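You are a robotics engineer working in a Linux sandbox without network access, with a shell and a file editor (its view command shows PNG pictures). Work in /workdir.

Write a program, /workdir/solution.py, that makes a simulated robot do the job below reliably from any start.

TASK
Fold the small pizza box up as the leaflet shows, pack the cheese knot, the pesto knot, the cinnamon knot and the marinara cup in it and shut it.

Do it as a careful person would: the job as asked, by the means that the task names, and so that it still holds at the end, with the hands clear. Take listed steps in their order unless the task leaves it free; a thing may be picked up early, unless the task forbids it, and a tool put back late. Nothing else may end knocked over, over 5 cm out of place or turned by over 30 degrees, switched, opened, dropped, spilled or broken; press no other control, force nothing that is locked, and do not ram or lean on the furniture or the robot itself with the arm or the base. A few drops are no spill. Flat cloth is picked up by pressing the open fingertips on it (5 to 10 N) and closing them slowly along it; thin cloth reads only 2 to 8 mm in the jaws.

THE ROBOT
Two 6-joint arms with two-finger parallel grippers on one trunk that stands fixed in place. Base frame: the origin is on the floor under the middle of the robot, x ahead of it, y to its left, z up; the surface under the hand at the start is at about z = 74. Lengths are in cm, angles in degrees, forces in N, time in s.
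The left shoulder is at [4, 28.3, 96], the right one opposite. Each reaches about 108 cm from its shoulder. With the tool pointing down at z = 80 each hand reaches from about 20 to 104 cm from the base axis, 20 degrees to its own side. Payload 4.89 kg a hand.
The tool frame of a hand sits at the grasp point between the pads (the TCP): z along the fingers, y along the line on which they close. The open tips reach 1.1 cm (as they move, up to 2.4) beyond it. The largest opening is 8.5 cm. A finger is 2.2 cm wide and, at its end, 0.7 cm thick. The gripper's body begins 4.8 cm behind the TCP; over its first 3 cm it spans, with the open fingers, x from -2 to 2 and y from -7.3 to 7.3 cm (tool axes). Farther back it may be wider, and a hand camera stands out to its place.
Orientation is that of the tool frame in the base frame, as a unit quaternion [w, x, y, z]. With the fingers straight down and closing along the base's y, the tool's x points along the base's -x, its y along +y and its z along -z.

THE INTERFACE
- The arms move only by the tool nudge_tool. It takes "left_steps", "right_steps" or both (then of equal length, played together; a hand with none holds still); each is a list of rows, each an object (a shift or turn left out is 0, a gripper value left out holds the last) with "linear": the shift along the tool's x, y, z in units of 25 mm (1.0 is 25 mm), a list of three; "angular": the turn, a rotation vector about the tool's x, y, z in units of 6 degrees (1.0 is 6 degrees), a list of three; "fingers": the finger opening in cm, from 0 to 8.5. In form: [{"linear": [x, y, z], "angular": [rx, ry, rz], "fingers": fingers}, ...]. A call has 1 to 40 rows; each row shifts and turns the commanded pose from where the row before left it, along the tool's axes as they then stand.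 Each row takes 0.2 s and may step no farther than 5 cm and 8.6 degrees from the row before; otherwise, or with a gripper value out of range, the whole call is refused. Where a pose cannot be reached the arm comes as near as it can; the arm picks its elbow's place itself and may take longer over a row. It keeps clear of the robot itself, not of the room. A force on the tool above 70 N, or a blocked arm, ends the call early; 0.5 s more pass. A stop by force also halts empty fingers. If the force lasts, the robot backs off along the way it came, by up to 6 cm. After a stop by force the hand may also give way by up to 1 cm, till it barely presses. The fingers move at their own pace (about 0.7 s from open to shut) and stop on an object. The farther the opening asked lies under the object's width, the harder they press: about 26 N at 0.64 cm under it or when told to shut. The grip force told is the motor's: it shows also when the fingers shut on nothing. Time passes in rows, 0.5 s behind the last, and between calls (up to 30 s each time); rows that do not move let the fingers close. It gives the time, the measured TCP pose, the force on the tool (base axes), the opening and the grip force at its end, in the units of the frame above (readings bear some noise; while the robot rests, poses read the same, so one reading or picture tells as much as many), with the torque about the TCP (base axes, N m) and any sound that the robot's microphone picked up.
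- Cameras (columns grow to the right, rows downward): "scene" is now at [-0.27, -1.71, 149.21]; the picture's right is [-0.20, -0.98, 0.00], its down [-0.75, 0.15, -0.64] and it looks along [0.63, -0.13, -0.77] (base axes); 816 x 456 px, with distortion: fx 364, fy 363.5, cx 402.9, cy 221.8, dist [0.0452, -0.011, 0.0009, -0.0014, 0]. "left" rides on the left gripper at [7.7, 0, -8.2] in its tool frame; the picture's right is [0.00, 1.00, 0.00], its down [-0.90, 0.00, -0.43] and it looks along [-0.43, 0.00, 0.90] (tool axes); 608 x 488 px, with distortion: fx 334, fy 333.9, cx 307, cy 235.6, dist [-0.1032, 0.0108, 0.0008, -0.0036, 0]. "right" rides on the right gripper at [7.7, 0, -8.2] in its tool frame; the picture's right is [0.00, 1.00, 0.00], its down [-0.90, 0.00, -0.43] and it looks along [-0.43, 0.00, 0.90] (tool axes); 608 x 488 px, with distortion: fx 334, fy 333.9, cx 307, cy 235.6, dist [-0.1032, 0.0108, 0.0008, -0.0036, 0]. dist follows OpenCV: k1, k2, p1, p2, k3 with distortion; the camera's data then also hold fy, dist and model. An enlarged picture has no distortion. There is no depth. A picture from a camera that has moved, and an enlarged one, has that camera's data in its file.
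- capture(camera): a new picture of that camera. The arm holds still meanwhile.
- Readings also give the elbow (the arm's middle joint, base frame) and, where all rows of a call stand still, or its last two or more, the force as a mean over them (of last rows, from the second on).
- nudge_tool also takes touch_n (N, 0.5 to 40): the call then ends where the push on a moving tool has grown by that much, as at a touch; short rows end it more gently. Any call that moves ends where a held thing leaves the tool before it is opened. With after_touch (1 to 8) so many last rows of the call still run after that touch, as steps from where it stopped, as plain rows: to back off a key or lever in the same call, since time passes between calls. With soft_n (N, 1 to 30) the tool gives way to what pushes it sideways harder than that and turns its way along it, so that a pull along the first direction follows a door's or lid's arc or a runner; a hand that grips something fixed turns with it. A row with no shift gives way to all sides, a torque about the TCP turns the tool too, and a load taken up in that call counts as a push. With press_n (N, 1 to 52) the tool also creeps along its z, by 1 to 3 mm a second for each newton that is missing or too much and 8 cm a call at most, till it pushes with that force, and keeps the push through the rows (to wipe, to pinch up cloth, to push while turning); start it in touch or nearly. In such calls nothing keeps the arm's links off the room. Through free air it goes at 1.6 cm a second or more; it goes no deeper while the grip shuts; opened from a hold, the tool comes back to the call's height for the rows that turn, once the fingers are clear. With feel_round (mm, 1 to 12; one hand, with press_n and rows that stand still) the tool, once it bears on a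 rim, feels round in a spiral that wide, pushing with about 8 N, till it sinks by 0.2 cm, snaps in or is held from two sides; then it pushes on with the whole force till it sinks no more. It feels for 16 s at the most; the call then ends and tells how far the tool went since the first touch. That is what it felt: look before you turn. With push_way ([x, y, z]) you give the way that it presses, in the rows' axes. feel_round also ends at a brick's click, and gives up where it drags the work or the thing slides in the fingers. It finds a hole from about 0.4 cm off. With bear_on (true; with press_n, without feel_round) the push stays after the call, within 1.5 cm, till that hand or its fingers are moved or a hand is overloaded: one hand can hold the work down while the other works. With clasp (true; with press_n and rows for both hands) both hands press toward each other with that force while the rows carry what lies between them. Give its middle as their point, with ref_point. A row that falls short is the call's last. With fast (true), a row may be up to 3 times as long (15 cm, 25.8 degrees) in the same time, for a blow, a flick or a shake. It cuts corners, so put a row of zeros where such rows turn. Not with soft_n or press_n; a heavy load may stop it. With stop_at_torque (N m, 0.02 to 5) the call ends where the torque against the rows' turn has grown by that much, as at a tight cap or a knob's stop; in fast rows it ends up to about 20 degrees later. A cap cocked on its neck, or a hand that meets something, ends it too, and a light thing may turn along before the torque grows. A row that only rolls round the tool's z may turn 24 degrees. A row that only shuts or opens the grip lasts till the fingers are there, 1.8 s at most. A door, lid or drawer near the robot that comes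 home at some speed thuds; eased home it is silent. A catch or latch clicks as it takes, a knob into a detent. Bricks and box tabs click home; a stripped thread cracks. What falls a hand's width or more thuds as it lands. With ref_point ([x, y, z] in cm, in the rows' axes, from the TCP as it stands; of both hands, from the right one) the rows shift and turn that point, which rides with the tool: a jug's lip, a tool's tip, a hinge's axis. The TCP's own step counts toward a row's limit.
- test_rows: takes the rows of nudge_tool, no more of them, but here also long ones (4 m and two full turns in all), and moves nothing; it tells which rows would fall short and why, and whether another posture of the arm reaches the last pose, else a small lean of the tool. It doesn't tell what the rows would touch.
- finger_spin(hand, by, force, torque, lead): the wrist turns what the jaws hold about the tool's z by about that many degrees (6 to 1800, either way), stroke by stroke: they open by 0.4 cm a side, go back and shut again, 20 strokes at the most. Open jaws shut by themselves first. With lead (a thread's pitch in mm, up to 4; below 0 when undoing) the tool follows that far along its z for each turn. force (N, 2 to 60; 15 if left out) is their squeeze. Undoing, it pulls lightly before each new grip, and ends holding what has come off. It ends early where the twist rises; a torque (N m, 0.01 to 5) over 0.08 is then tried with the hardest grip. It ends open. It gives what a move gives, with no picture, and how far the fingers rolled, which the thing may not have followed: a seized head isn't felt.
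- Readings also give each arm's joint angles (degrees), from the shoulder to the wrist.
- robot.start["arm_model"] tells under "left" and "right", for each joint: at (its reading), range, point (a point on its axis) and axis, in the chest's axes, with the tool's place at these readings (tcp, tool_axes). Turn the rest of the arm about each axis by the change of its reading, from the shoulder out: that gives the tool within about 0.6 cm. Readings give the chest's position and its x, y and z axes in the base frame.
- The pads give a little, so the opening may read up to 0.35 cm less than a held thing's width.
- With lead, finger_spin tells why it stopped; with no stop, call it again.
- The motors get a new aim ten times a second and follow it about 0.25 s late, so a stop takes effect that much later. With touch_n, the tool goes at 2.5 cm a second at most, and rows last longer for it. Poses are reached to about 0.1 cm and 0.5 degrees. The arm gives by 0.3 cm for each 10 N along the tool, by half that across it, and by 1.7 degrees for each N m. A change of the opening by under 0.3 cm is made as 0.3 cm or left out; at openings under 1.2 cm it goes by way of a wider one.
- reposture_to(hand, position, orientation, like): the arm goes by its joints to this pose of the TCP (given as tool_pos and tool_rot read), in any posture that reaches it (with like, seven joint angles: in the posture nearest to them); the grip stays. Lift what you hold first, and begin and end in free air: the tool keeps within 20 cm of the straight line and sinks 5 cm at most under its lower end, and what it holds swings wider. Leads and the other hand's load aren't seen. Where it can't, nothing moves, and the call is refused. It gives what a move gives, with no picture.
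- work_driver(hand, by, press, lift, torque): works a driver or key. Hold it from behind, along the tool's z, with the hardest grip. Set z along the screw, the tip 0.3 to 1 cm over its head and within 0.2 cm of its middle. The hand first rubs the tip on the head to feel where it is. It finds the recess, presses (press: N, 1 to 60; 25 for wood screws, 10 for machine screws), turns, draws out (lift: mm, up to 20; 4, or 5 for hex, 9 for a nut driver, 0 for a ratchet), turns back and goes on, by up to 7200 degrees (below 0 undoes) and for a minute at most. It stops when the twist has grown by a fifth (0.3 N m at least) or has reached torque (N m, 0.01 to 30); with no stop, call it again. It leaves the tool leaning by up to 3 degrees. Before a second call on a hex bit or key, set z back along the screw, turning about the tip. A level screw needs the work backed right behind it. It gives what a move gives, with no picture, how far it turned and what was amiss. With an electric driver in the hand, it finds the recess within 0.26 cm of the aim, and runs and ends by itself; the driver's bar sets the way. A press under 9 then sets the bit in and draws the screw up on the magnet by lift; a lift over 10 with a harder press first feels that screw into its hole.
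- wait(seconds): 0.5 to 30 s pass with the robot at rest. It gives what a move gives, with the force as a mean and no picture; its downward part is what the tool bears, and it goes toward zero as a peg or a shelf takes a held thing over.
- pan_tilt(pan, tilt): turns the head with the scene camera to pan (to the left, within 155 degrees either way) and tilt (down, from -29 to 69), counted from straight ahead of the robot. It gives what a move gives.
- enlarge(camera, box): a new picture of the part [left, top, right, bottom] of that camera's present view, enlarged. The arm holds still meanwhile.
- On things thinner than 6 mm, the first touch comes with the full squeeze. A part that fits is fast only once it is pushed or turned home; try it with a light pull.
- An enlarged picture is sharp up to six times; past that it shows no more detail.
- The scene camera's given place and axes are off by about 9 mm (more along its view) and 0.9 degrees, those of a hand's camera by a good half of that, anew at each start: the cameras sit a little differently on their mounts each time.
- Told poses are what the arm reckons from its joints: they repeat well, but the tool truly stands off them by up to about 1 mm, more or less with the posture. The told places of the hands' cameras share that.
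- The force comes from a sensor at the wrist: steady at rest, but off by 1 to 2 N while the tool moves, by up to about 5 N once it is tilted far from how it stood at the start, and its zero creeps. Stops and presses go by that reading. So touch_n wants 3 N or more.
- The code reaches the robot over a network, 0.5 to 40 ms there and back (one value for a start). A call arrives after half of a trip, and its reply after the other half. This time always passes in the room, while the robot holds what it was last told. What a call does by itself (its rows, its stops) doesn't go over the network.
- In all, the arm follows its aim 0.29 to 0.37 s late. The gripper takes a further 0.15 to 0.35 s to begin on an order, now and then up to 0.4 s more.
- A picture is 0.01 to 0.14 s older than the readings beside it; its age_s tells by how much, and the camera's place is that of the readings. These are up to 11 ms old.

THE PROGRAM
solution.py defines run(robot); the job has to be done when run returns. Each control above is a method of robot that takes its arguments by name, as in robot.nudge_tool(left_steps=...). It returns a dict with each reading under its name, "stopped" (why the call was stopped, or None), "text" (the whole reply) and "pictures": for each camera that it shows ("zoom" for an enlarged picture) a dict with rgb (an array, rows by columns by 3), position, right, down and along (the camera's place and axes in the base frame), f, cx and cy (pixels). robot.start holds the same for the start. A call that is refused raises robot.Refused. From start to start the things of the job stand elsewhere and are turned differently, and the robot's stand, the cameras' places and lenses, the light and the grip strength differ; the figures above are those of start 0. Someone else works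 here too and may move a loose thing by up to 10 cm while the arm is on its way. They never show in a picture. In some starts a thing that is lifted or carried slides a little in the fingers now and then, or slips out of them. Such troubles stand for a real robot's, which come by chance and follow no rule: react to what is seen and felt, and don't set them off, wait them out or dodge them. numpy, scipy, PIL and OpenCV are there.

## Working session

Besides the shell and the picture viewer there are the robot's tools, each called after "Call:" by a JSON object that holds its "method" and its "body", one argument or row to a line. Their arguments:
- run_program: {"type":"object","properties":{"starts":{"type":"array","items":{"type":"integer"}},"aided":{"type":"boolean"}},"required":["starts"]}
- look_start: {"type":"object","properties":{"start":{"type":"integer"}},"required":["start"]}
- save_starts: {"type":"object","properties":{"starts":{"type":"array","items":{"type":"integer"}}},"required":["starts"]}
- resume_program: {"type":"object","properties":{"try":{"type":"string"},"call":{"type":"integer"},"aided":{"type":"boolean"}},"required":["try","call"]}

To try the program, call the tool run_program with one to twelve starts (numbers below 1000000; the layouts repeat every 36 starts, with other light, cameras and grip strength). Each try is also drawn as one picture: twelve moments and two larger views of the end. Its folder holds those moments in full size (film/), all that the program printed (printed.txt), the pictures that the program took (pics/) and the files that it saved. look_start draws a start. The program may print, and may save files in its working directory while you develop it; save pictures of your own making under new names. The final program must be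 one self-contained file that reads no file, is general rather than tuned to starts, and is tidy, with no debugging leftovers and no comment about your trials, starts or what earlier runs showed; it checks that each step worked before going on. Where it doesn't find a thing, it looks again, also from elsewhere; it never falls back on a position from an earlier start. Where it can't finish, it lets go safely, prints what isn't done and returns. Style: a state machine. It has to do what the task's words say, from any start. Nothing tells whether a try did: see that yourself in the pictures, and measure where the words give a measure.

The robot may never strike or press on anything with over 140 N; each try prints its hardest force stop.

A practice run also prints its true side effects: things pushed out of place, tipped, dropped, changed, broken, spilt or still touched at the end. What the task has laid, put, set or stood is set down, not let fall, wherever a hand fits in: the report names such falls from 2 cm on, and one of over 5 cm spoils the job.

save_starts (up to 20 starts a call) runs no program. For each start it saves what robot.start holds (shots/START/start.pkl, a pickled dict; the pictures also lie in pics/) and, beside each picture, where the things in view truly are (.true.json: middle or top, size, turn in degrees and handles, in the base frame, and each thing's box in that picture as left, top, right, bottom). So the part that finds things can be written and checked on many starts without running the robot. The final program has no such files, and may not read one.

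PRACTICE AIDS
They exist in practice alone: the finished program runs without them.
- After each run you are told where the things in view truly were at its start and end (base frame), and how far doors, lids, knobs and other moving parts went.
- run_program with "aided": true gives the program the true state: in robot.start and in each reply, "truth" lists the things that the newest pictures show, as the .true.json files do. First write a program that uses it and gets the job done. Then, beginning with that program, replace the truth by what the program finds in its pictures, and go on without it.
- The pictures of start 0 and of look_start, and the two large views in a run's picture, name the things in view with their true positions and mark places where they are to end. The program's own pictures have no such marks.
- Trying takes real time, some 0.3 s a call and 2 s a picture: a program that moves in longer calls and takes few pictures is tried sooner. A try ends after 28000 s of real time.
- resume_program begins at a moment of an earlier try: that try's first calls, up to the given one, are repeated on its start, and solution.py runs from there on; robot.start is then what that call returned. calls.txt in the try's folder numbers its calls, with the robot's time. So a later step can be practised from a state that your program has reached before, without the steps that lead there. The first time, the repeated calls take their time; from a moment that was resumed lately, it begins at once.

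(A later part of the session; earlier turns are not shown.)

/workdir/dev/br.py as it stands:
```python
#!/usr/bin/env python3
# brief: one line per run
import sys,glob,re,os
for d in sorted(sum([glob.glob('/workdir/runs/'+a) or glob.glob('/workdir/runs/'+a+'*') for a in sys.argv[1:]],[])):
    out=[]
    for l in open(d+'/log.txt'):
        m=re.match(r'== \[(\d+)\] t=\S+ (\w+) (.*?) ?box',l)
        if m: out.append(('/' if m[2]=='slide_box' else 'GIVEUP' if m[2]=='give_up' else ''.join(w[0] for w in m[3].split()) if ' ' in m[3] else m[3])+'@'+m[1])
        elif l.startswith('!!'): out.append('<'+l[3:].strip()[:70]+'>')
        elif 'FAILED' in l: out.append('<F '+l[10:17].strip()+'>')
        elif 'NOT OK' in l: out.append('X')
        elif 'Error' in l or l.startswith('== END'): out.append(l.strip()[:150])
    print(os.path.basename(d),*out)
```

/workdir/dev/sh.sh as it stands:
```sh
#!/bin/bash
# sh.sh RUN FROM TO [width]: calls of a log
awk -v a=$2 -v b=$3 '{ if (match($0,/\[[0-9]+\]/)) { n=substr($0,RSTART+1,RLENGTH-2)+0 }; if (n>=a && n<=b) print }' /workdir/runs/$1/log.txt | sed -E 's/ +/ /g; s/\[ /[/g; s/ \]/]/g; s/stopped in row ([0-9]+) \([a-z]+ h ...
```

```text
truly, parts that move: small pizza box back wall turns from 90 (shut) to 0 (open) degrees: -0 at the start, -0.1 to 90.6 on the way, 87.8 at the end; small pizza box right back ear turns from 90 (shut) to 0 (open) degrees: 0 at the start, -65.2 to 163.5 on the way, 92.2 at the end; small pizza box right side turns from 90 (shut) to 0 (open) degrees: 0 at the start, 0 to 156.9 on the way, 90 at the end; small pizza box left back ear turns from 90 (shut) to 0 (open) degrees: 0 at the start, -69.1 to 165.5 on the way, 92.3 at the end; small pizza box left side turns from 90 (shut) to 0 (open) degrees: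 0 at the start, 0 to 158.1 on the way, 90.4 at the end; small pizza box lid turns from 90 (shut) to 0 (open) degrees: 0 at the start, -1.4 to 92 on the way, 92 at the end; small pizza box right lid wing turns from 90 (shut) to 0 (open) degrees: 0 at the start, 0 to 156.9 on the way, 91.1 at the end; small pizza box front wall turns from 90 (shut) to 0 (open) degrees: -0 at the start, -0 to 90.5 on the way, 89.4 at the end

start 11: the program ran to its end; ended at 1267 s after 529 calls; force stops 0; side effects: none; picture: runs/046_start11/film.png
truly, at the start (base frame, cm): small pizza box middle [81.4, -4.7, 74.1], turned -159.0 degrees; cheese knot middle [60.7, 24.2, 75.7], turned 148.0 degrees; small pizza box inside top [81.5, -4.9, 74.3], turned -159.0 degrees; pesto knot middle [53.6, 28.7, 75.7], turned -162.0 degrees; cinnamon knot middle [56.3, 17.1, 75.7], turned -112.0 degrees; marinara cup middle [49.2, 21.5, 75.7], turned 148.0 degrees; order tray middle [54.9, 22.9, 74.6], turned 148.0 degrees; small pizza box right side middle [70.5, -8.9, 74.1], turned to 0.0 degrees (shut 90.0, open 0.0); small pizza box right front ear middle [66.1, 2.5, 74.1], turned to -0.0 degrees (shut 90.0, open 0.0); small pizza box right back ear middle [74.9, -20.3, 74.1], turned to 0.0 degrees (shut 90.0, open 0.0); small pizza box front wall middle [77.0, 6.7, 74.1], turned to -0.0 degrees (shut 90.0, open 0.0); small pizza box inner wall middle [74.9, 12.0, 74.1], turned to -0.0 degrees (shut 90.0, open 0.0); small pizza box wall top middle [75.9, 9.4, 74.1], turned to -0.0 degrees (shut 90.0, open 0.0); small pizza box back wall middle [85.8, -16.1, 74.1], turned to -0.0 degrees (shut 90.0, open 0.0); small pizza box right lid wing middle [80.2, -31.2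, 74.1], turned to 0.0 degrees (shut 90.0, open 0.0)
truly, at the end (base frame, cm): small pizza box inside top [70.4, -3.1, 74.3], turned -153.0 degrees; small pizza box lid middle [70.6, -3.5, 79.2], turned to 92.2 degrees (shut 90.0, open 0.0); small pizza box right lid wing middle [62.7, -7.1, 77.2], turned to 91.1 degrees (shut 90.0, open 0.0); small pizza box wall top middle [66.1, 5.4, 79.3], turned to 86.3 degrees (shut 90.0, open 0.0); small pizza box right side middle [62.1, -7.0, 76.7], turned to 89.9 degrees (shut 90.0, open 0.0); small pizza box lid flap middle [66.5, 4.7, 77.1], turned to 87.6 degrees (shut 90.0, open 0.0); small pizza box back wall middle [74.7, -11.7, 76.7], turned to 87.9 degrees (shut 90.0, open 0.0); small pizza box inner wall middle [66.3, 5.1, 76.8], turned to 92.9 degrees (shut 90.0, open 0.0); small pizza box front wall middle [66.0, 5.7, 76.7], turned to 89.5 degrees (shut 90.0, open 0.0); small pizza box left lid wing middle [78.2, 0.6, 77.2], turned to 90.1 degrees (shut 90.0, open 0.0); small pizza box left side middle [78.5, 1.1, 76.7], turned to 90.5 degrees (shut 90.0, open 0.0); order tray middle [54.9, 22.9, 74.6], turned 148.0 degrees; box leaflet middle [100.6, 14.9, 87.3], turned -53.0 degrees
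truly, parts that move: small pizza box right side turns from 90 (shut) to 0 (open) degrees: 0 at the start, 0 to 154.8 on the way, 89.9 at the end; small pizza box right front ear turns from 90 (shut) to 0 (open) degrees: -0 at the start, -58.5 to 162.7 on the way, 89.6 at the end; small pizza box right back ear turns from 90 (shut) to 0 (open) degrees: 0 at the start, -58.5 to 165.5 on the way, 92.6 at the end; small pizza box front wall turns from 90 (shut) to 0 (open) degrees: -0 at the start, -0 to 90.5 on the way, 89.5 at the end; small pizza box inner wall turns from 90 (shut) to 0 (open) degrees: -0 at the start, -0 to 105.3 on the way, 92.9 at the end; small pizza box wall top turns from 90 (shut) to 0 (open) degrees: -0 at the start, -0 to 97.4 on the way, 86.3 at the end; small pizza box back wall turns from 90 (shut) to 0 (open) degrees: -0 at the start, -0.4 to 90.6 on the way, 87.9 at the end; small pizza box right lid wing turns from 90 (shut) to 0 (open) degrees: 0 at the start, 0 to 157.2 on the way, 91.1 at the end

start 14: the program ran to its end; ended at 1140 s after 503 calls; force stops 0; side effects: none; picture: runs/046_start14/film.png
truly, at the start (base frame, cm): small pizza box middle [71.6, -19.1, 74.1], turned -123.0 degrees; cheese knot middle [58.0, 10.5, 75.7], turned 100.0 degrees; small pizza box inside top [71.7, -19.2, 74.3], turned -123.0 degrees; pesto knot middle [56.6, 18.8, 75.7], turned 150.0 degrees; cinnamon knot middle [49.7, 9.1, 75.7], turned -160.0 degrees; marinara cup middle [48.3, 17.4, 75.7], turned 100.0 degrees; small pizza box right front ear middle [54.9, -22.2, 74.1], turned to -0.0 degrees (shut 90.0, open 0.0); small pizza box wall top middle [59.0, -10.8, 74.1], turned to -0.0 degrees (shut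 90.0, open 0.0); small pizza box inner wall middle [56.6, -9.3, 74.1], turned to 0.0 degrees (shut 90.0, open 0.0); small pizza box front wall middle [61.4, -12.4, 74.1], turned to -0.0 degrees (shut 90.0, open 0.0); small pizza box right side middle [65.2, -28.9, 74.1], turned to 0.0 degrees (shut 90.0, open 0.0); small pizza box left front ear middle [67.8, -2.6, 74.1], turned to -0.0 degrees (shut 90.0, open 0.0); order tray middle [53.1, 14.0, 74.6], turned 100.0 degrees; small pizza box left side middle [78.0, -9.3, 74.1], turned to 0.0 degrees (shut 90.0, open 0.0); small pizza box right back ear middle [75.4, -35.6, 74.1], turned to 0.0 degrees (shut 90.0, open 0.0); small pizza box back wall middle [81.8, -25.8, 74.1], turned to -0.0 degrees (shut 90.0, open 0.0)
truly, at the end (base frame, cm): small pizza box inside top [62.8, -8.3, 74.3], turned -140.0 degrees; small pizza box lid middle [63.1, -8.7, 79.2], turned to 92.5 degrees (shut 90.0, open 0.0); small pizza box left lid wing middle [69.5, -2.9, 77.2], turned to 91.8 degrees (shut 90.0, open 0.0); small pizza box wall top middle [56.7, -1.0, 79.3], turned to 86.9 degrees (shut 90.0, open 0.0); small pizza box left side middle [69.7, -2.4, 76.7], turned to 90.9 degrees (shut 90.0, open 0.0); small pizza box lid flap middle [57.2, -1.6, 77.0], turned to 87.3 degrees (shut 90.0, open 0.0); small pizza box inner wall middle [56.9, -1.3, 76.8], turned to 92.3 degrees (shut 90.0, open 0.0); small pizza box front wall middle [56.5, -0.7, 76.7], turned to 89.5 degrees (shut 90.0, open 0.0); small pizza box back wall middle [68.9, -15.7, 76.7], turned to 87.8 degrees (shut 90.0, open 0.0); small pizza box right lid wing middle [56.3, -14.0, 77.2], turned to 92.1 degrees (shut 90.0, open 0.0); small pizza box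 right side middle [55.6, -14.0, 76.7], turned to 90.4 degrees (shut 90.0, open 0.0); order tray middle [53.1, 14.0, 74.6], turned 100.0 degrees; box leaflet middle [101.7, -1.0, 87.3], turned -28.0 degrees
truly, parts that move: small pizza box right front ear turns from 90 (shut) to 0 (open) degrees: -0 at the start, -68.4 to 160.2 on the way, 89.6 at the end; small pizza box wall top turns from 90 (shut) to 0 (open) degrees: -0 at the start, -0 to 97.5 on the way, 86.9 at the end; small pizza box inner wall turns from 90 (shut) to 0 (open) degrees: 0 at the start, 0 to 110.1 on the way, 92.3 at the end; small pizza box front wall turns from 90 (shut) to 0 (open) degrees: -0 at the start, -0 to 90.5 on the way, 89.5 at the end; small pizza box right side turns from 90 (shut) to 0 (open) degrees: 0 at the start, 0 to 157.8 on the way, 90.4 at the end; small pizza box left front ear turns from 90 (shut) to 0 (open) degrees: -0 at the start, -70 to 163.3 on the way, 89.6 at the end; small pizza box left side turns from 90 (shut) to 0 (open) degrees: 0 at the start, 0 to 158.3 on the way, 90.9 at the end; small pizza box right back ear turns from 90 (shut) to 0 (open) degrees: 0 at the start, -68.4 to 161.8 on the way, 91.3 at the end

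start 15: the program ran to its end; ended at 1072 s after 449 calls; force stops 0; side effects: none; picture: runs/046_start15/film.png
truly, at the start (base frame, cm): small pizza box middle [76.8, -21.5, 74.1], turned -164.0 degrees; cheese knot middle [55.5, 23.0, 75.7], turned -135.0 degrees; small pizza box inside top [76.8, -21.7, 74.3], turned -164.0 degrees; pesto knot middle [49.6, 17.1, 75.7], turned -85.0 degrees; cinnamon knot middle [61.4, 17.1, 75.7], turned -35.0 degrees; marinara cup middle [55.5, 11.1, 75.7], turned -135.0 degrees; order tray middle [55.5, 17.1, 74.6], turned -135.0 degrees; small pizza box right side middle [65.5, -24.7, 74.1], turned to 0.0 degrees (shut 90.0, open 0.0); small pizza box right front ear middle [62.2, -12.9, 74.1], turned to -0.0 degrees (shut 90.0, open 0.0); small pizza box right back ear middle [68.9, -36.4, 74.1], turned to 0.0 degrees (shut 90.0, open 0.0); small pizza box front wall middle [73.4, -9.7, 74.1], turned to -0.0 degrees (shut 90.0, open 0.0); small pizza box wall top middle [72.6, -7.0, 74.1], turned to -0.0 degrees (shut 90.0, open 0.0); small pizza box inner wall middle [71.9, -4.2, 74.1], turned to 0.0 degrees (shut 90.0, open 0.0)
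truly, at the end (base frame, cm): small pizza box inside top [63.3, -7.6, 74.3], turned -147.0 degrees; small pizza box lid middle [63.6, -8.0, 78.9], turned to 93.7 degrees (shut 90.0, open 0.0); small pizza box wall top middle [58.1, 0.3, 79.3], turned to 89.0 degrees (shut 90.0, open 0.0); small pizza box right lid wing middle [56.2, -12.5, 76.9], turned to 92.6 degrees (shut 90.0, open 0.0); small pizza box right side middle [55.6, -12.5, 76.7], turned to 90.3 degrees (shut 90.0, open 0.0); small pizza box back wall middle [68.6, -15.6, 76.7], turned to 88.3 degrees (shut 90.0, open 0.0); small pizza box inner wall middle [58.3, 0.0, 76.8], turned to 90.2 degrees (shut 90.0, open 0.0); small pizza box lid flap middle [58.5, -0.3, 76.5], turned to 86.2 degrees (shut 90.0, open 0.0); small pizza box front wall middle [57.9, 0.6, 76.7], turned to 89.4 degrees (shut 90.0, open 0.0); small pizza box left lid wing middle [70.6, -3.0, 76.9], turned to 92.0 degrees (shut 90.0, open 0.0); small pizza box left side middle [70.8, -2.5, 76.7], turned to 90.8 degrees (shut 90.0, open 0.0); order tray middle [55.3, 17.1, 74.6], turned -136.0 degrees
truly, parts that move: small pizza box right side turns from 90 (shut) to 0 (open) degrees: 0 at the start, 0 to 157.5 on the way, 90.3 at the end; small pizza box right front ear turns from 90 (shut) to 0 (open) degrees: -0 at the start, -67.1 to 164.8 on the way, 89.6 at the end; small pizza box right back ear turns from 90 (shut) to 0 (open) degrees: 0 at the start, -67.1 to 165 on the way, 93.1 at the end; small pizza box front wall turns from 90 (shut) to 0 (open) degrees: -0 at the start, -0 to 90.5 on the way, 89.4 at the end; small pizza box wall top turns from 90 (shut) to 0 (open) degrees: -0 at the start, -0 to 97.4 on the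 way, 89 at the end; small pizza box inner wall turns from 90 (shut) to 0 (open) degrees: 0 at the start, 0 to 102.7 on the way, 90.2 at the end; small pizza box back wall turns from 90 (shut) to 0 (open) degrees: -0 at the start, -0.4 to 90.6 on the way, 88.3 at the end; small pizza box left front ear turns from 90 (shut) to 0 (open) degrees: -0 at the start, -68.8 to 163.4 on the way, 89.6 at the end

start 16: the program ran to its end; ended at 1248 s after 554 calls; force stops 0; side effects: pesto knot broken; picture: runs/046_start16/film.png
truly, at the start (base frame, cm): small pizza box middle [75.9, -4.1, 74.1], turned -156.0 degrees; cheese knot middle [38.5, 21.2, 75.7], turned -86.0 degrees; small pizza box inside top [76.0, -4.2, 74.3], turned -156.0 degrees; pesto knot middle [39.0, 12.8, 75.7], turned -36.0 degrees; cinnamon knot middle [46.9, 21.7, 75.7], turned 14.0 degrees; marinara cup middle [47.4, 13.3, 75.7], turned -86.0 degrees; small pizza box right side middle [65.2, -8.9, 74.1], turned to 0.0 degrees (shut 90.0, open 0.0); small pizza box right front ear middle [60.3, 2.3, 74.1], turned to -0.0 degrees (shut 90.0, open 0.0); small pizza box right back ear middle [70.2, -20.0, 74.1], turned to 0.0 degrees (shut 90.0, open 0.0); small pizza box front wall middle [70.9, 7.1, 74.1], turned to -0.0 degrees (shut 90.0, open 0.0); small pizza box wall top middle [69.8, 9.7, 74.1], turned to -0.0 degrees (shut 90.0, open 0.0); order tray middle [43.0, 17.2, 74.6], turned -86.0 degrees; small pizza box inner wall middle [68.6, 12.3, 74.1], turned to 0.0 degrees (shut 90.0, open 0.0); small pizza box back wall middle [80.9, -15.2, 74.1], turned to -0.0 degrees (shut 90.0, open 0.0); small pizza box right lid wing middle [76.1, -30.6, 74.1],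 turned to 0.0 degrees (shut 90.0, open 0.0); small pizza box left side middle [86.6, 0.7, 74.1], turned to 0.0 degrees (shut 90.0, open 0.0)
truly, at the end (base frame, cm): small pizza box middle [76.2, -12.7, 74.1], turned -178.0 degrees; cheese knot middle [73.0, -16.4, 75.6], turned -87.0 degrees; small pizza box inside top [76.2, -12.8, 74.3], turned -178.0 degrees; pesto knot middle [79.6, -15.9, 75.6], turned -43.0 degrees; cinnamon knot middle [72.7, -9.7, 75.6], turned 13.0 degrees; marinara cup middle [79.3, -9.5, 75.6], turned -87.0 degrees; small pizza box wall top middle [75.9, -3.3, 79.3], turned to 86.0 degrees (shut 90.0, open 0.0); small pizza box front wall middle [75.9, -3.0, 76.7], turned to 89.5 degrees (shut 90.0, open 0.0); small pizza box lid flap middle [75.9, -4.1, 77.2], turned to 87.6 degrees (shut 90.0, open 0.0); small pizza box inner wall middle [75.9, -3.7, 76.8], turned to 93.2 degrees (shut 90.0, open 0.0); small pizza box lid middle [76.2, -13.3, 79.3], turned to 92.1 degrees (shut 90.0, open 0.0); small pizza box right lid wing middle [67.6, -13.3, 77.3], turned to 92.5 degrees (shut 90.0, open 0.0); small pizza box right side middle [67.1, -12.9, 76.7], turned to 90.9 degrees (shut 90.0, open 0.0); small pizza box right back ear middle [70.2, -22.0, 76.7], turned to 92.9 degrees (shut 90.0, open 0.0); small pizza box back wall middle [76.5, -22.4, 76.7], turned to 87.8 degrees (shut 90.0, open 0.0); small pizza box left lid wing middle [84.9, -12.7, 77.2], turned to 90.1 degrees (shut 90.0, open 0.0)
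truly, parts that move: small pizza box right side turns from 90 (shut) to 0 (open) degrees: 0 at the start, 0 to 158 on the way, 90.9 at the end; small pizza box right front ear turns from 90 (shut) to 0 (open) degrees: -0 at the start, -68.9 to 163.8 on the way, 89.6 at the end; small pizza box right back ear turns from 90 (shut) to 0 (open) degrees: 0 at the start, -68.9 to 166 on the way, 92.9 at the end; small pizza box front wall turns from 90 (shut) to 0 (open) degrees: -0 at the start, -0 to 90.5 on the way, 89.5 at the end; small pizza box wall top turns from 90 (shut) to 0 (open) degrees: -0 at the start, -0 to 97.4 on the way, 86 at the end; small pizza box inner wall turns from 90 (shut) to 0 (open) degrees: 0 at the start, 0 to 110.7 on the way, 93.2 at the end; small pizza box back wall turns from 90 (shut) to 0 (open) degrees: -0 at the start, -0.1 to 90.5 on the way, 87.8 at the end; small pizza box right lid wing turns from 90 (shut) to 0 (open) degrees: 0 at the start, 0 to 159.5 on the way, 92.5 at the end

start 17: the program ran to its end; ended at 341 s after 159 calls; force stops 0; side effects: none; picture: runs/046_start17/film.png
truly, at the start (base frame, cm): small pizza box middle [44.5, -56.4, 74.1], turned 164.0 degrees; cheese knot middle [34.1, -27.2, 75.7], turned 17.0 degrees; small pizza box inside top [44.4, -56.6, 74.3], turned 164.0 degrees; pesto knot middle [42.1, -24.8, 75.7], turned 67.0 degrees; cinnamon knot middle [31.6, -19.2, 75.7], turned 117.0 degrees; marinara cup middle [39.6, -16.7, 75.7], turned 17.0 degrees; small pizza box back wall middle [41.0, -68.1, 74.1], turned to -0.0 degrees (shut 90.0, open 0.0); small pizza box left back ear middle [52.2, -71.4, 74.1], turned to 0.0 degrees (shut 90.0, open 0.0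); small pizza box left side middle [55.7, -59.7, 74.1], turned to 0.0 degrees (shut 90.0, open 0.0); small pizza box right back ear middle [29.8, -64.8, 74.1], turned to 0.0 degrees (shut 90.0, open 0.0); small pizza box right side middle [33.2, -53.1, 74.1], turned to 0.0 degrees (shut 90.0, open 0.0); small pizza box lid middle [37.7, -79.3, 74.1], turned to 0.0 degrees (shut 90.0, open 0.0); small pizza box front wall middle [47.9, -44.7, 74.1], turned to -0.0 degrees (shut 90.0, open 0.0); small pizza box left lid wing middle [47.9, -82.7, 74.1], turned to 0.0 degrees (shut 90.0, open 0.0); small pizza box left front ear middle [59.1, -48.0, 74.1], turned to -0.0 degrees (shut 90.0, open 0.0); small pizza box wall top middle [48.7, -41.9, 74.1], turned to -0.0 degrees (shut 90.0, open 0.0)
truly, at the end (base frame, cm): small pizza box middle [44.6, -57.8, 74.2], turned -156.0 degrees; cheese knot middle [34.1, -27.2, 75.7], turned 17.0 degrees; small pizza box inside top [44.6, -57.9, 74.3], turned -156.0 degrees; pesto knot middle [42.1, -24.8, 75.7], turned 67.0 degrees; cinnamon knot middle [31.6, -19.2, 75.7], turned 117.0 degrees; marinara cup middle [39.6, -16.7, 75.7], turned 17.0 degrees; small pizza box left front ear middle [49.7, -42.7, 76.7], turned to -36.1 degrees (shut 90.0, open 0.0); small pizza box wall top middle [38.4, -44.0, 74.2], turned to 0.2 degrees (shut 90.0, open 0.0); small pizza box inner wall middle [37.2, -41.4, 74.2], turned to -0.0 degrees (shut 90.0, open 0.0); small pizza box front wall middle [39.5, -46.6, 74.1], turned to 0.0 degrees (shut 90.0, open 0.0); small pizza box right front ear middle [29.9, -51.5, 76.7], turned to -35.3 degrees (shut 90.0, open 0.0); small pizza box left side middle [52.9, -54.0, 76.7], turned to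 90.6 degrees (shut 90.0, open 0.0); small pizza box left back ear middle [54.0, -63.5, 76.7], turned to 95.2 degrees (shut 90.0, open 0.0); small pizza box right side middle [36.2, -61.5, 76.7], turned to 90.5 degrees (shut 90.0, open 0.0); small pizza box right back ear middle [42.6, -68.8, 76.7], turned to 91.5 degrees (shut 90.0, open 0.0); order tray middle [36.8, -22.0, 74.6], turned 17.0 degrees
truly, parts that move: small pizza box back wall turns from 90 (shut) to 0 (open) degrees: -0 at the start, -0.1 to -0 on the way, -0 at the end; small pizza box left back ear turns from 90 (shut) to 0 (open) degrees: 0 at the start, -69.3 to 168.3 on the way, 95.2 at the end; small pizza box left side turns from 90 (shut) to 0 (open) degrees: 0 at the start, 0 to 158.1 on the way, 90.6 at the end; small pizza box right back ear turns from 90 (shut) to 0 (open) degrees: 0 at the start, -68.2 to 161.9 on the way, 91.5 at the end; small pizza box right side turns from 90 (shut) to 0 (open) degrees: 0 at the start, 0 to 157.8 on the way, 90.5 at the end; small pizza box lid turns from 90 (shut) to 0 (open) degrees: 0 at the start, 0 to 0.1 on the way, 0 at the end; small pizza box front wall turns from 90 (shut) to 0 (open) degrees: -0 at the start, -0 to 0.1 on the way, 0 at the end; small pizza box left lid wing turns from 90 (shut) to 0 (open) degrees: 0 at the start, 0 to 0 on the way, 0 at the end

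start 18: the program ran to its end; ended at 1195 s after 507 calls; force stops 0; side effects: cheese knot broken; picture: runs/046_start18/film.png
truly, at the start (base frame, cm): small pizza box middle [71.1, -18.8, 74.1], turned -153.0 degrees; cheese knot middle [39.9, 3.0, 75.7], turned -24.0 degrees; small pizza box inside top [71.2, -19.0, 74.3], turned -153.0 degrees; pesto knot middle [47.6, -0.5, 75.7], turned 26.0 degrees; cinnamon knot middle [43.4, 10.6, 75.7], turned 76.0 degrees; marinara cup middle [51.0, 7.2, 75.7], turned -24.0 degrees; small pizza box right side middle [60.7, -24.1, 74.1], turned to -0.0 degrees (shut 90.0, open 0.0); small pizza box right front ear middle [55.2, -13.2, 74.1], turned to -0.0 degrees (shut 90.0, open 0.0); small pizza box right back ear middle [66.2, -35.0, 74.1], turned to 0.0 degrees (shut 90.0, open 0.0); order tray middle [45.5, 5.1, 74.6], turned -24.0 degrees; small pizza box inner wall middle [63.1, -2.8, 74.1], turned to -0.0 degrees (shut 90.0, open 0.0); small pizza box front wall middle [65.6, -7.9, 74.1], turned to -0.0 degrees (shut 90.0, open 0.0); small pizza box wall top middle [64.3, -5.3, 74.1], turned to -0.0 degrees (shut 90.0, open 0.0); small pizza box left front ear middle [76.1, -2.6, 74.1], turned to -0.0 degrees (shut 90.0, open 0.0); small pizza box back wall middle [76.7, -29.8, 74.1], turned to -0.0 degrees (shut 90.0, open 0.0); small pizza box right lid wing middle [72.5, -45.3, 74.1], turned to 0.0 degrees (shut 90.0, open 0.0)
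truly, at the end (base frame, cm): small pizza box middle [77.0, -20.0, 74.1], turned -170.0 degrees; cheese knot middle [74.1, -24.1, 75.6], turned -17.0 degrees; small pizza box inside top [77.0, -20.2, 74.3], turned -170.0 degrees; pesto knot middle [80.9, -22.8, 75.6], turned 19.0 degrees; cinnamon knot middle [72.9, -17.4, 75.6], turned 65.0 degrees; marinara cup middle [79.6, -16.1, 75.6], turned -33.0 degrees; small pizza box wall top middle [75.4, -10.8, 79.3], turned to 85.9 degrees (shut 90.0, open 0.0); small pizza box front wall middle [75.3, -10.5, 76.7], turned to 89.5 degrees (shut 90.0, open 0.0); small pizza box lid flap middle [75.5, -11.6, 77.2], turned to 87.5 degrees (shut 90.0, open 0.0); small pizza box inner wall middle [75.5, -11.2, 76.8], turned to 93.2 degrees (shut 90.0, open 0.0); small pizza box lid middle [77.1, -20.7, 79.3], turned to 92.2 degrees (shut 90.0, open 0.0); small pizza box right lid wing middle [68.5, -21.8, 77.3], turned to 91.0 degrees (shut 90.0, open 0.0); small pizza box right side middle [68.0, -21.5, 76.7], turned to 90.4 degrees (shut 90.0, open 0.0); small pizza box right back ear middle [72.3, -30.2, 76.7], turned to 91.4 degrees (shut 90.0, open 0.0); small pizza box left lid wing middle [85.5, -18.9, 77.3], turned to 91.8 degrees (shut 90.0, open 0.0); small pizza box back wall middle [78.6, -29.6, 76.7], turned to 87.7 degrees (shut 90.0, open 0.0)
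truly, parts that move: small pizza box right side turns from 90 (shut) to 0 (open) degrees: -0 at the start, -0 to 156.4 on the way, 90.4 at the end; small pizza box right front ear turns from 90 (shut) to 0 (open) degrees: -0 at the start, -63.8 to 161.1 on the way, 89.6 at the end; small pizza box right back ear turns from 90 (shut) to 0 (open) degrees: 0 at the start, -63.7 to 164.3 on the way, 91.4 at the end; small pizza box inner wall turns from 90 (shut) to 0 (open) degrees: -0 at the start, -0.1 to 109.6 on the way, 93.2 at the end; small pizza box front wall turns from 90 (shut) to 0 (open) degrees: -0 at the start, -0 to 90.5 on the way, 89.5 at the end; small pizza box wall top turns from 90 (shut) to 0 (open) degrees: -0 at the start, -0.3 to 97.3 on the way, 85.9 at the end; small pizza box left front ear turns from 90 (shut) to 0 (open) degrees: -0 at the start, -63.7 to 165.9 on the way, 89.6 at the end; small pizza box back wall turns from 90 (shut) to 0 (open) degrees: -0 at the start, -0.1 to 90.5 on the way, 87.7 at the end
```

```bash
cd /workdir && python3 dev/br.py 046 | cut -c1-900
```

```text
046_start1 rs@22 /@49 ls@58 rbe@82 lfe@101 rfe@120 /@139 lbe@148 /@167 fw@176 /@200 iw@210 rw@251 /@278 lw@288 flap@314 /@340 lift@350 raise@368 ck@385 pk@409 ck@434 mc@454 shut@470 == END t=1163.2 calls 493 cpu 21 [ 84.1 -17.8 172. ] FW=89 WT=88 IW=91 LID=92 FLAP=88 RS=90 RW=91 RFE=90 RBE=94 LFE=90
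046_start10 ls@26 /@50 rs@59 rbe@84 lbe@103 /@122 rfe@133 lfe@151 /@169 /@179 fw@189 iw@213 rw@253 lw@278 flap@302 lift@326 raise@345 ck@362 pk@383 ck@404 mc@424 <pack: there is nothing between the fingers> mc@444 mc@448 shut@463 == END t=1156.3 calls 486 cpu 20 [ 63.2 -25.3 153. ] FW=89 WT=88 IW=91 LID=92 FLAP=88 RS=90 RW=91 RFE=90 RBE=92 LFE=90
046_start11 rs@25 /@51 ls@61 rbe@86 lbe@105 rfe@124 lfe@143 /@162 fw@173 iw@198 /@238 rw@248 /@274 lw@284 flap@309 /@335 lift@347 raise@365 <F locate> <raise lid: the box is not where it was> raise@378 <F locate> <raise lid: the box is not where it was> /@391 raise@401 ck@418 pk@445 ck@470 mc@489 shut@505 == END t=1266.8 calls 529 cpu 25 [  70.3   -2.9 -153. ] FW=90 WT=86 IW=93 BW=88 LID=92 FLAP=88 RS=90 RW=91 RFE=90 RBE=93
046_start14 /@25 rs@36 /@61 ls@70 rfe@96 lfe@115 rbe@134 /@153 lbe@162 fw@181 /@205 iw@216 rw@256 /@280 lw@289 flap@313 lift@338 raise@357 ck@374 pk@396 ck@419 mc@440 <pack: there is nothing between the fingers> mc@461 mc@463 shut@479 == END t=1140.0 calls 503 cpu 20 [  62.7   -8.2 -140. ] FW=90 WT=87 IW=92 BW=88 LID=92 FLAP=87 LS=91 LW=92 LFE=90 LBE=92
046_start15 ls@24 /@48 rs@58 rfe@82 lfe@101 rbe@120 lbe@138 fw@156 iw@181 rw@222 /@247 flap@258 lw@283 lift@307 raise@326 ck@343 pk@367 ck@390 mc@409 shut@425 == END t=1072.4 calls 449 cpu 18 [  63.2   -7.5 -147. ] FW=89 WT=89 IW=90 BW=88 LID=94 FLAP=86 RS=90 RW=93 RFE=90 RBE=93
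046_start16 rs@24 /@51 ls@62 X ls@88 X /@114 ls@124 lfe@157 rbe@176 lbe@195 rfe@214 fw@233 iw@257 flap@297 /@327 lw@337 rw@366 /@396 lift@407 raise@425 ck@442 pk@466 ck@494 mc@514 shut@531 == END t=1247.6 calls 554 cpu 26 [  76.2  -12.7 -178. ] FW=90 WT=86 IW=93 LID=92 FLAP=88 RS=91 RW=92 RFE=90 RBE=93 LFE=90
046_start17 ls@27 /@53 rs@63 rbe@88 lbe@107 /@126 <slide box: there is no place for the next step> /@128 <slide box: there is no place for the next step> /@130 <slide box: there is no place for the next step> /@132 <slide box: there is no place for the next step> /@134 <slide box: there is no place for the next step> /@136 <slide box: there is no place for the next step> /@138 <slide box: there is no place for the next step> /@140 <slide box: there is no place for the next step> /@142 <slide box: there is no place for the next step> /@144 <slide box: there is no place for the next step> /@146 <slide box: there is no place for the next step> /@148 <slide box: there is no place for the next step> /@150 <slide box: there is no place for the next step> /@152 <slide box: there is no place for the next step> /@154 <slide box: there is no place for the next step> /@156 <slide box: there is no p
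046_start18 ls@24 /@53 rs@64 lfe@91 rbe@110 rfe@129 /@148 lbe@157 fw@176 X fw@200 /@217 iw@227 /@267 rw@277 lw@301 flap@327 /@352 lift@363 raise@381 ck@398 pk@427 ck@450 mc@468 shut@484 == END t=1195.5 calls 507 cpu 24 [  77.  -20. -170.] FW=90 WT=86 IW=93 LID=92 FLAP=88 RS=90 RW=91 RFE=90 RBE=91 LFE=90
046_start5 rs@24 /@51 ls@60 <fold panel: stopped in row 6 (left hand): the force on the tool passed> ls@77 <fold panel: stopped in row 3 (left hand): the force on the tool passed> /@99 ls@110 lbe@135 rfe@154 rbe@173 lfe@192 fw@211 iw@236 flap@276 /@301 lw@312 rw@336 lift@362 raise@381 /@398 ck@409 pk@430 ck@453 /@472 <slide box: there is no place for the next step> /@475 <slide box: there is no place for the next step> /@477 <slide box: there is no place for the next step> /@479 <slide box: there is no place for the next step> /@481 <slide box: there is no place for the next step> /@483 <slide box: there is no place for the next step> /@485 <slide box: there is no place for the next step> /@487 <slide box: there is no place for the next step> /@489 <slide box: there is no place for the next step> /@491 <slide box: there is no place for the next step> /@493 <slide box: there is no place f
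046_start6 /@24 ls@35 /@60 rs@71 lbe@96 rfe@115 lfe@134 rbe@154 fw@173 <crease front: an arm fell short of its pose> fw@195 /@213 iw@224 /@264 rw@274 /@299 lw@310 flap@335 /@360 lift@371 raise@389 <F locate> <raise lid: the box is not where it was> raise@402 <F locate> <raise lid: the box is not where it was> /@410 raise@421 ck@438 pk@463 X pk@488 ck@513 mc@533 shut@550 <F locate> <shut: the box is not where it was> shut@562 <F locate> <shut: the box is not where it was> /@574 shut@584 <F locate> <shut: the box is not where it was> shut@596 <F locate> <shut: the box is not where it was> /@608 <Not done: shut> == END t=1404.2 calls 609 cpu 31 [  68.4   -4.3 -159. ] WT=85 BW=29 LID=6 FLAP=70 RS=90 RW=92 RBE=91 LS=90 LW=90 LBE=92
046_start8 ls@24 /@49 rs@59 lfe@83 rbe@102 lbe@121 rfe@140 fw@159 X fw@183 <F locate> <crease front: the box is not where it was> /@196 fw@208 <F locate> <crease front: the box is not where it was> fw@220 <F locate> <crease front: the box is not where it was> /@232 fw@241 <F locate> <crease front: the box is not where it was> fw@254 <F locate> <crease front: the box is not where it was> /@268 fw@278 <F locate> <crease front: the box is not where it was> <Not done: front wall, inner wall, right wing, left wing, flap, lift, r> == END t=679.5 calls 293 cpu 20 [  70.   -12.9 -128. ] FW=47 WT=54 IW=22 RS=90 RFE=89 RBE=93 LS=90 LFE=89 LBE=91
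046_start9 ls@21 /@48 rs@58 rbe@84 /@103 rfe@116 lfe@134 lbe@152 /@170 fw@181 /@206 /@218 iw@227 rw@267 flap@292 /@317 lw@326 <fold panel: stopped in row 6 (right hand): the force on the tool passe> lw@342 /@366 lift@377 raise@395 ck@411 pk@434 ck@456 mc@474 shut@489 == END t=1214.9 calls 512 cpu 24 [ 46.8 -50.1 166. ] FW=89 WT=88 IW=92 LID=92 FLAP=88 LS=90 LW=92 LFE=90 LBE=92
```

```bash
cd /workdir && dev/sh.sh 046_start16 466 494 150 '[A-Z]+' | cut -c1-150; echo; dev/sh.sh 046_start18 398 427 150 '[A-Z]+'; ls runs/046_start16; cat runs/046_start16/printed.txt | tail
```

```text
 [466] r n8 tip [4.19 -0.02 25.63] F [-0.7 -0.97 -0.1] op 8.51 gf 0.1 | [76.1 -13.3 -178.]
 ~ [467] inspect err [0.25 -0.32 0.28] 
 ~ judge cheese knot ok
== [466] pack pesto knot box [75.84 -12.99 -177.72]
 [468] r n30 tip [35.65 -27.3 10.45] F [-0.5 0.52 -0.4] op 7.03 gf 0.1 | [76.1 -13.3 -178.]
 [470] r n4 tip [36.03 -27.09 0.77] F [-0.8 0.44 1.] op 7.03 gf 0.0 | [76.1 -13.3 -178.]
 [471] r n5 tip [36.04 -27.09 0.76] F [-0.3 -0.0 0.1] op 5.25 gf 0.0 | [76.1 -13.3 -178.]
 [472] r n5 tip [36.04 -27.09 0.76] F [0.1 -0.1 0.5] op 5.08 gf 0.0 | [76.1 -13.3 -178.]
 [473] r n5 tip [36.04 -27.08 0.76] F [-0.2 0.31 0.4] op 4.95 gf 0.1 | [76.1 -13.3 -178.]
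 [474] r n5 tip [36.04 -27.09 0.76] F [0.0 0.3 0.3] op 4.75 gf 0.1 | [76.1 -13.3 -178.]
 [475] r n5 tip [36.04 -27.09 0.77] F [-0.3 0.1 0.3] op 4.59 gf 0.9 | [76.1 -13.3 -178.]
 [476] r n5 tip [36.04 -27.09 0.77] F [-0.1 0. 0.7] op 4.49 gf 0.7 | [76.1 -13.3 -178.]
 [477] r n5 tip [36.04 -27.09 0.79] F [-0.3 -0.39 0.9] op 4.32 gf 0.8 | [76.1 -13.3 -178.]
 [478] r n5 tip [36. -27.1 0.69] F [-0.5 0.1 0.1] op 4.16 gf 0.1 stopped in row 5 (right hand): the held thing left the tool; the commanded pose is no
 [479] r n1 tip [36. -27.1 0.7] F [-0.4 -0.0 -0.2] op 4.16 gf 0.8 | [76.1 -13.3 -178.]
 [480] r n5 tip [36. -27.1 0.72] F [-0.4 -0.38 0.5] op 4.03 gf 1.1 | [76.1 -13.3 -178.]
 [481] r n5 tip [36. -27.1 0.73] F [0.0 -0.2 0.6] op 3.89 gf 1.6 | [76.1 -13.3 -178.]
 [482] r n5 tip [36. -27.1 0.69] F [-0.3 -0.29 0.4] op 3.6 gf 3.1 stopped in row 5 (right hand): the held thing left the tool; the commanded pose is n
 [483] r n1 tip [36.01 -27.1 0.68] F [-0.5 0.0 0.4] op 3.6 gf 3.2 | [76.1 -13.3 -178.]
 [484] r n4 tip [36.01 -27.12 4.31] F [-0.2 0.31 -0.1] op 3.6 gf 3.0 | [76.1 -13.3 -178.]
 [485] r n10 tip [23.44 -17.28 4.26] F [-0.6 -0.0 -0.8] op 3.6 gf 3.1 | [76.1 -13.3 -178.]
 [486] r n11 tip [10.76 -7.44 6.77] F [-0.4 -0.28 0.7] op 3.6 gf 2.7 | [76.1 -13.3 -178.]
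 [487] r n11 tip [-1.85 2.3 4.29] F [-0.6 0.53 -0.3] op 3.6 gf 3.4 | [76.1 -13.3 -178.]
 [488] r n3 tip [-3.41 3.52 4.25] F [-0.7 0.63 -0.1] op 3.6 gf 3.3 | [76.1 -13.3 -178.]
 [489] r n3 tip [-3.4 3.54 2.12] F [-0.6 -0.0 -0.2] op 3.6 gf 2.8 | [76.1 -13.3 -178.]
 [490] r n5 tip [-3.44 3.54 0.56] F [-0.3 0.22 0.1] op 3.6 gf 2.8 | [76.1 -13.3 -178.]
 [491] r n4 tip [-3.44 3.54 0.56] F [-0.6 0.0 -0.4] op 4.88 gf 0.0 | [76.1 -13.3 -178.]
 [492] r n6 tip [-3.39 3.53 12.1] F [-0.3 0.1 -0.2] op 4.88 gf 0.1 | [76.1 -13.3 -178.]
 [493] r n11 tip [18.89 28.36 37.65] F [-0.6 0.73 -0.1] op 4.88 gf 0.1 | [76.1 -13.3 -178.]
 [494] l n18 tip [4.22 0.05 25.72] F [0.1 -1.11 -0.3] op 8.48 gf 0.1 | [76.1 -13.3 -178.]
== [494] pack cinnamon knot box [75.89 -13.03 -177.77]

 [398] l n12 tip [33.13 -28.96 37.65] F [-0.9 -0.44 0.3] | [77. -20.6 -170.]
 ~ [399] inspect err [0.13 -0.02 -0.11] BW 27/29 LID 2/-1
 ~ judge raise ok
== [398] pack cheese knot box [76.87 -20.6 -170.11]
 [400] l n5 tip [32.91 -28.84 51.63] F [-0.2 -0.26 0.3] | [77. -20.6 -170.]
 [401] r n15 tip [32.58 -29.5 10.56] F [-0.0 0.21 0.4] op 6.99 gf 0.1 | [77. -20.6 -170.]
 [403] r n4 tip [32.4 -29.51 0.78] F [0.2 0.46 0.3] op 6.99 gf 0.0 | [77. -20.6 -170.]
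 [404] r n5 tip [32.4 -29.51 0.78] F [-0.2 0.66 0.2] op 5.21 gf 0.1 | [77. -20.6 -170.]
 [405] r n5 tip [32.4 -29.51 0.78] F [0.3 0.44 0.4] op 5.02 gf 0.1 | [77. -20.6 -170.]
 [406] r n5 tip [32.4 -29.51 0.78] F [-0.3 0.56 0.4] op 4.9 gf 0.1 | [77. -20.6 -170.]
 [407] r n5 tip [32.4 -29.51 0.78] F [-0.3 0.46 0.4] op 4.75 gf 0.0 | [77. -20.6 -170.]
 [408] r n5 tip [32.4 -29.51 0.78] F [0.2 0.5 0.3] op 4.6 gf 1.3 | [77. -20.6 -170.]
 [409] r n5 tip [32.4 -29.51 0.79] F [0.0 0.49 0.7] op 4.52 gf 1.1 | [77. -20.6 -170.]
 [410] r n5 tip [32.4 -29.51 0.82] F [-0.1 0.43 1.2] op 4.37 gf 1.9 | [77. -20.6 -170.]
 [411] r n5 tip [32.4 -29.51 0.73] F [0.2 1.07 0.2] op 4.22 gf 1.3 | [77. -20.6 -170.]
 [412] r n5 tip [32.4 -29.51 0.75] F [0.0 0.81 0.7] op 4.26 gf 7.2 stopped in row 5 (right hand): the held thing left the tool; the commanded pose is 
 [413] r n1 tip [32.39 -29.5 0.73] F [0.4 0.74 1.5] op 4.03 gf 1.8 | [77. -20.6 -170.]
 [414] r n5 tip [32.39 -29.51 0.66] F [0.1 0.5 0.3] op 3.91 gf 1.0 stopped in row 5 (right hand): the held thing left the tool; the commanded pose is 
 [415] r n1 tip [32.38 -29.51 0.67] F [0.1 0.38 0.1] op 3.88 gf 0.5 | [77. -20.6 -170.]
 [416] r n5 tip [32.38 -29.51 0.7] F [0.4 0.5 1.3] op 3.76 gf 1.2 | [77. -20.6 -170.]
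 [417] r n5 tip [32.38 -29.49 0.72] F [0.3 0.66 0.8] op 3.65 gf 1.5 | [77. -20.6 -170.]
 [418] r n5 tip [32.38 -29.49 0.75] F [0.5 0.62 1.5] op 3.53 gf 3.2 | [77. -20.6 -170.]
 [419] r n4 tip [32.43 -29.48 4.28] F [0.0 0.3 -0.5] op 3.53 gf 2.9 | [77. -20.6 -170.]
 [420] r n10 tip [22.31 -17.96 4.26] F [0.5 0.11 0.1] op 3.53 gf 3.0 | [77. -20.6 -170.]
 [421] r n11 tip [12.25 -6.43 6.86] F [0.3 -0.0 -0.3] op 3.53 gf 2.5 | [77. -20.6 -170.]
 [422] r n10 tip [3.4 3.61 4.32] F [-0.0 0.31 -0.4] op 3.53 gf 2.3 | [77. -20.6 -170.]
 [423] r n3 tip [3.42 3.6 2.21] F [0.0 -0.12 0.2] op 3.53 gf 3.0 | [77. -20.6 -170.]
 [424] r n5 tip [3.43 3.62 0.63] F [0.1 0.89 0.1] op 3.53 gf 2.9 | [77. -20.6 -170.]
 [425] r n4 tip [3.43 3.62 0.63] F [0.2 0.5 0.2] op 4.86 gf 0.1 | [77. -20.6 -170.]
 [426] r n6 tip [3.45 3.63 12.19] F [0.1 0.48 -0.1] op 4.86 gf 0.1 | [77. -20.6 -170.]
 [427] r n11 tip [-3.58 2.09 25.61] F [-0.2 0.25 -1.7] op 8.47 gf 0.0 | [77. -20.6 -170.]
== [427] pack pesto knot box [76.79 -20.61 -170.08]
calls.txt
film
film.png
log.txt
looks.pkl
pics
printed.txt
solution.py
state114.pkl
state124.pkl
state157.pkl
state176.pkl
state195.pkl
state214.pkl
state233.pkl
state24.pkl
state257.pkl
state297.pkl
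state327.pkl
state337.pkl
state366.pkl
state396.pkl
state407.pkl
state425.pkl
state442.pkl
state466.pkl
state494.pkl
state51.pkl
state514.pkl
state531.pkl
state553.pkl
state62.pkl
state88.pkl
```

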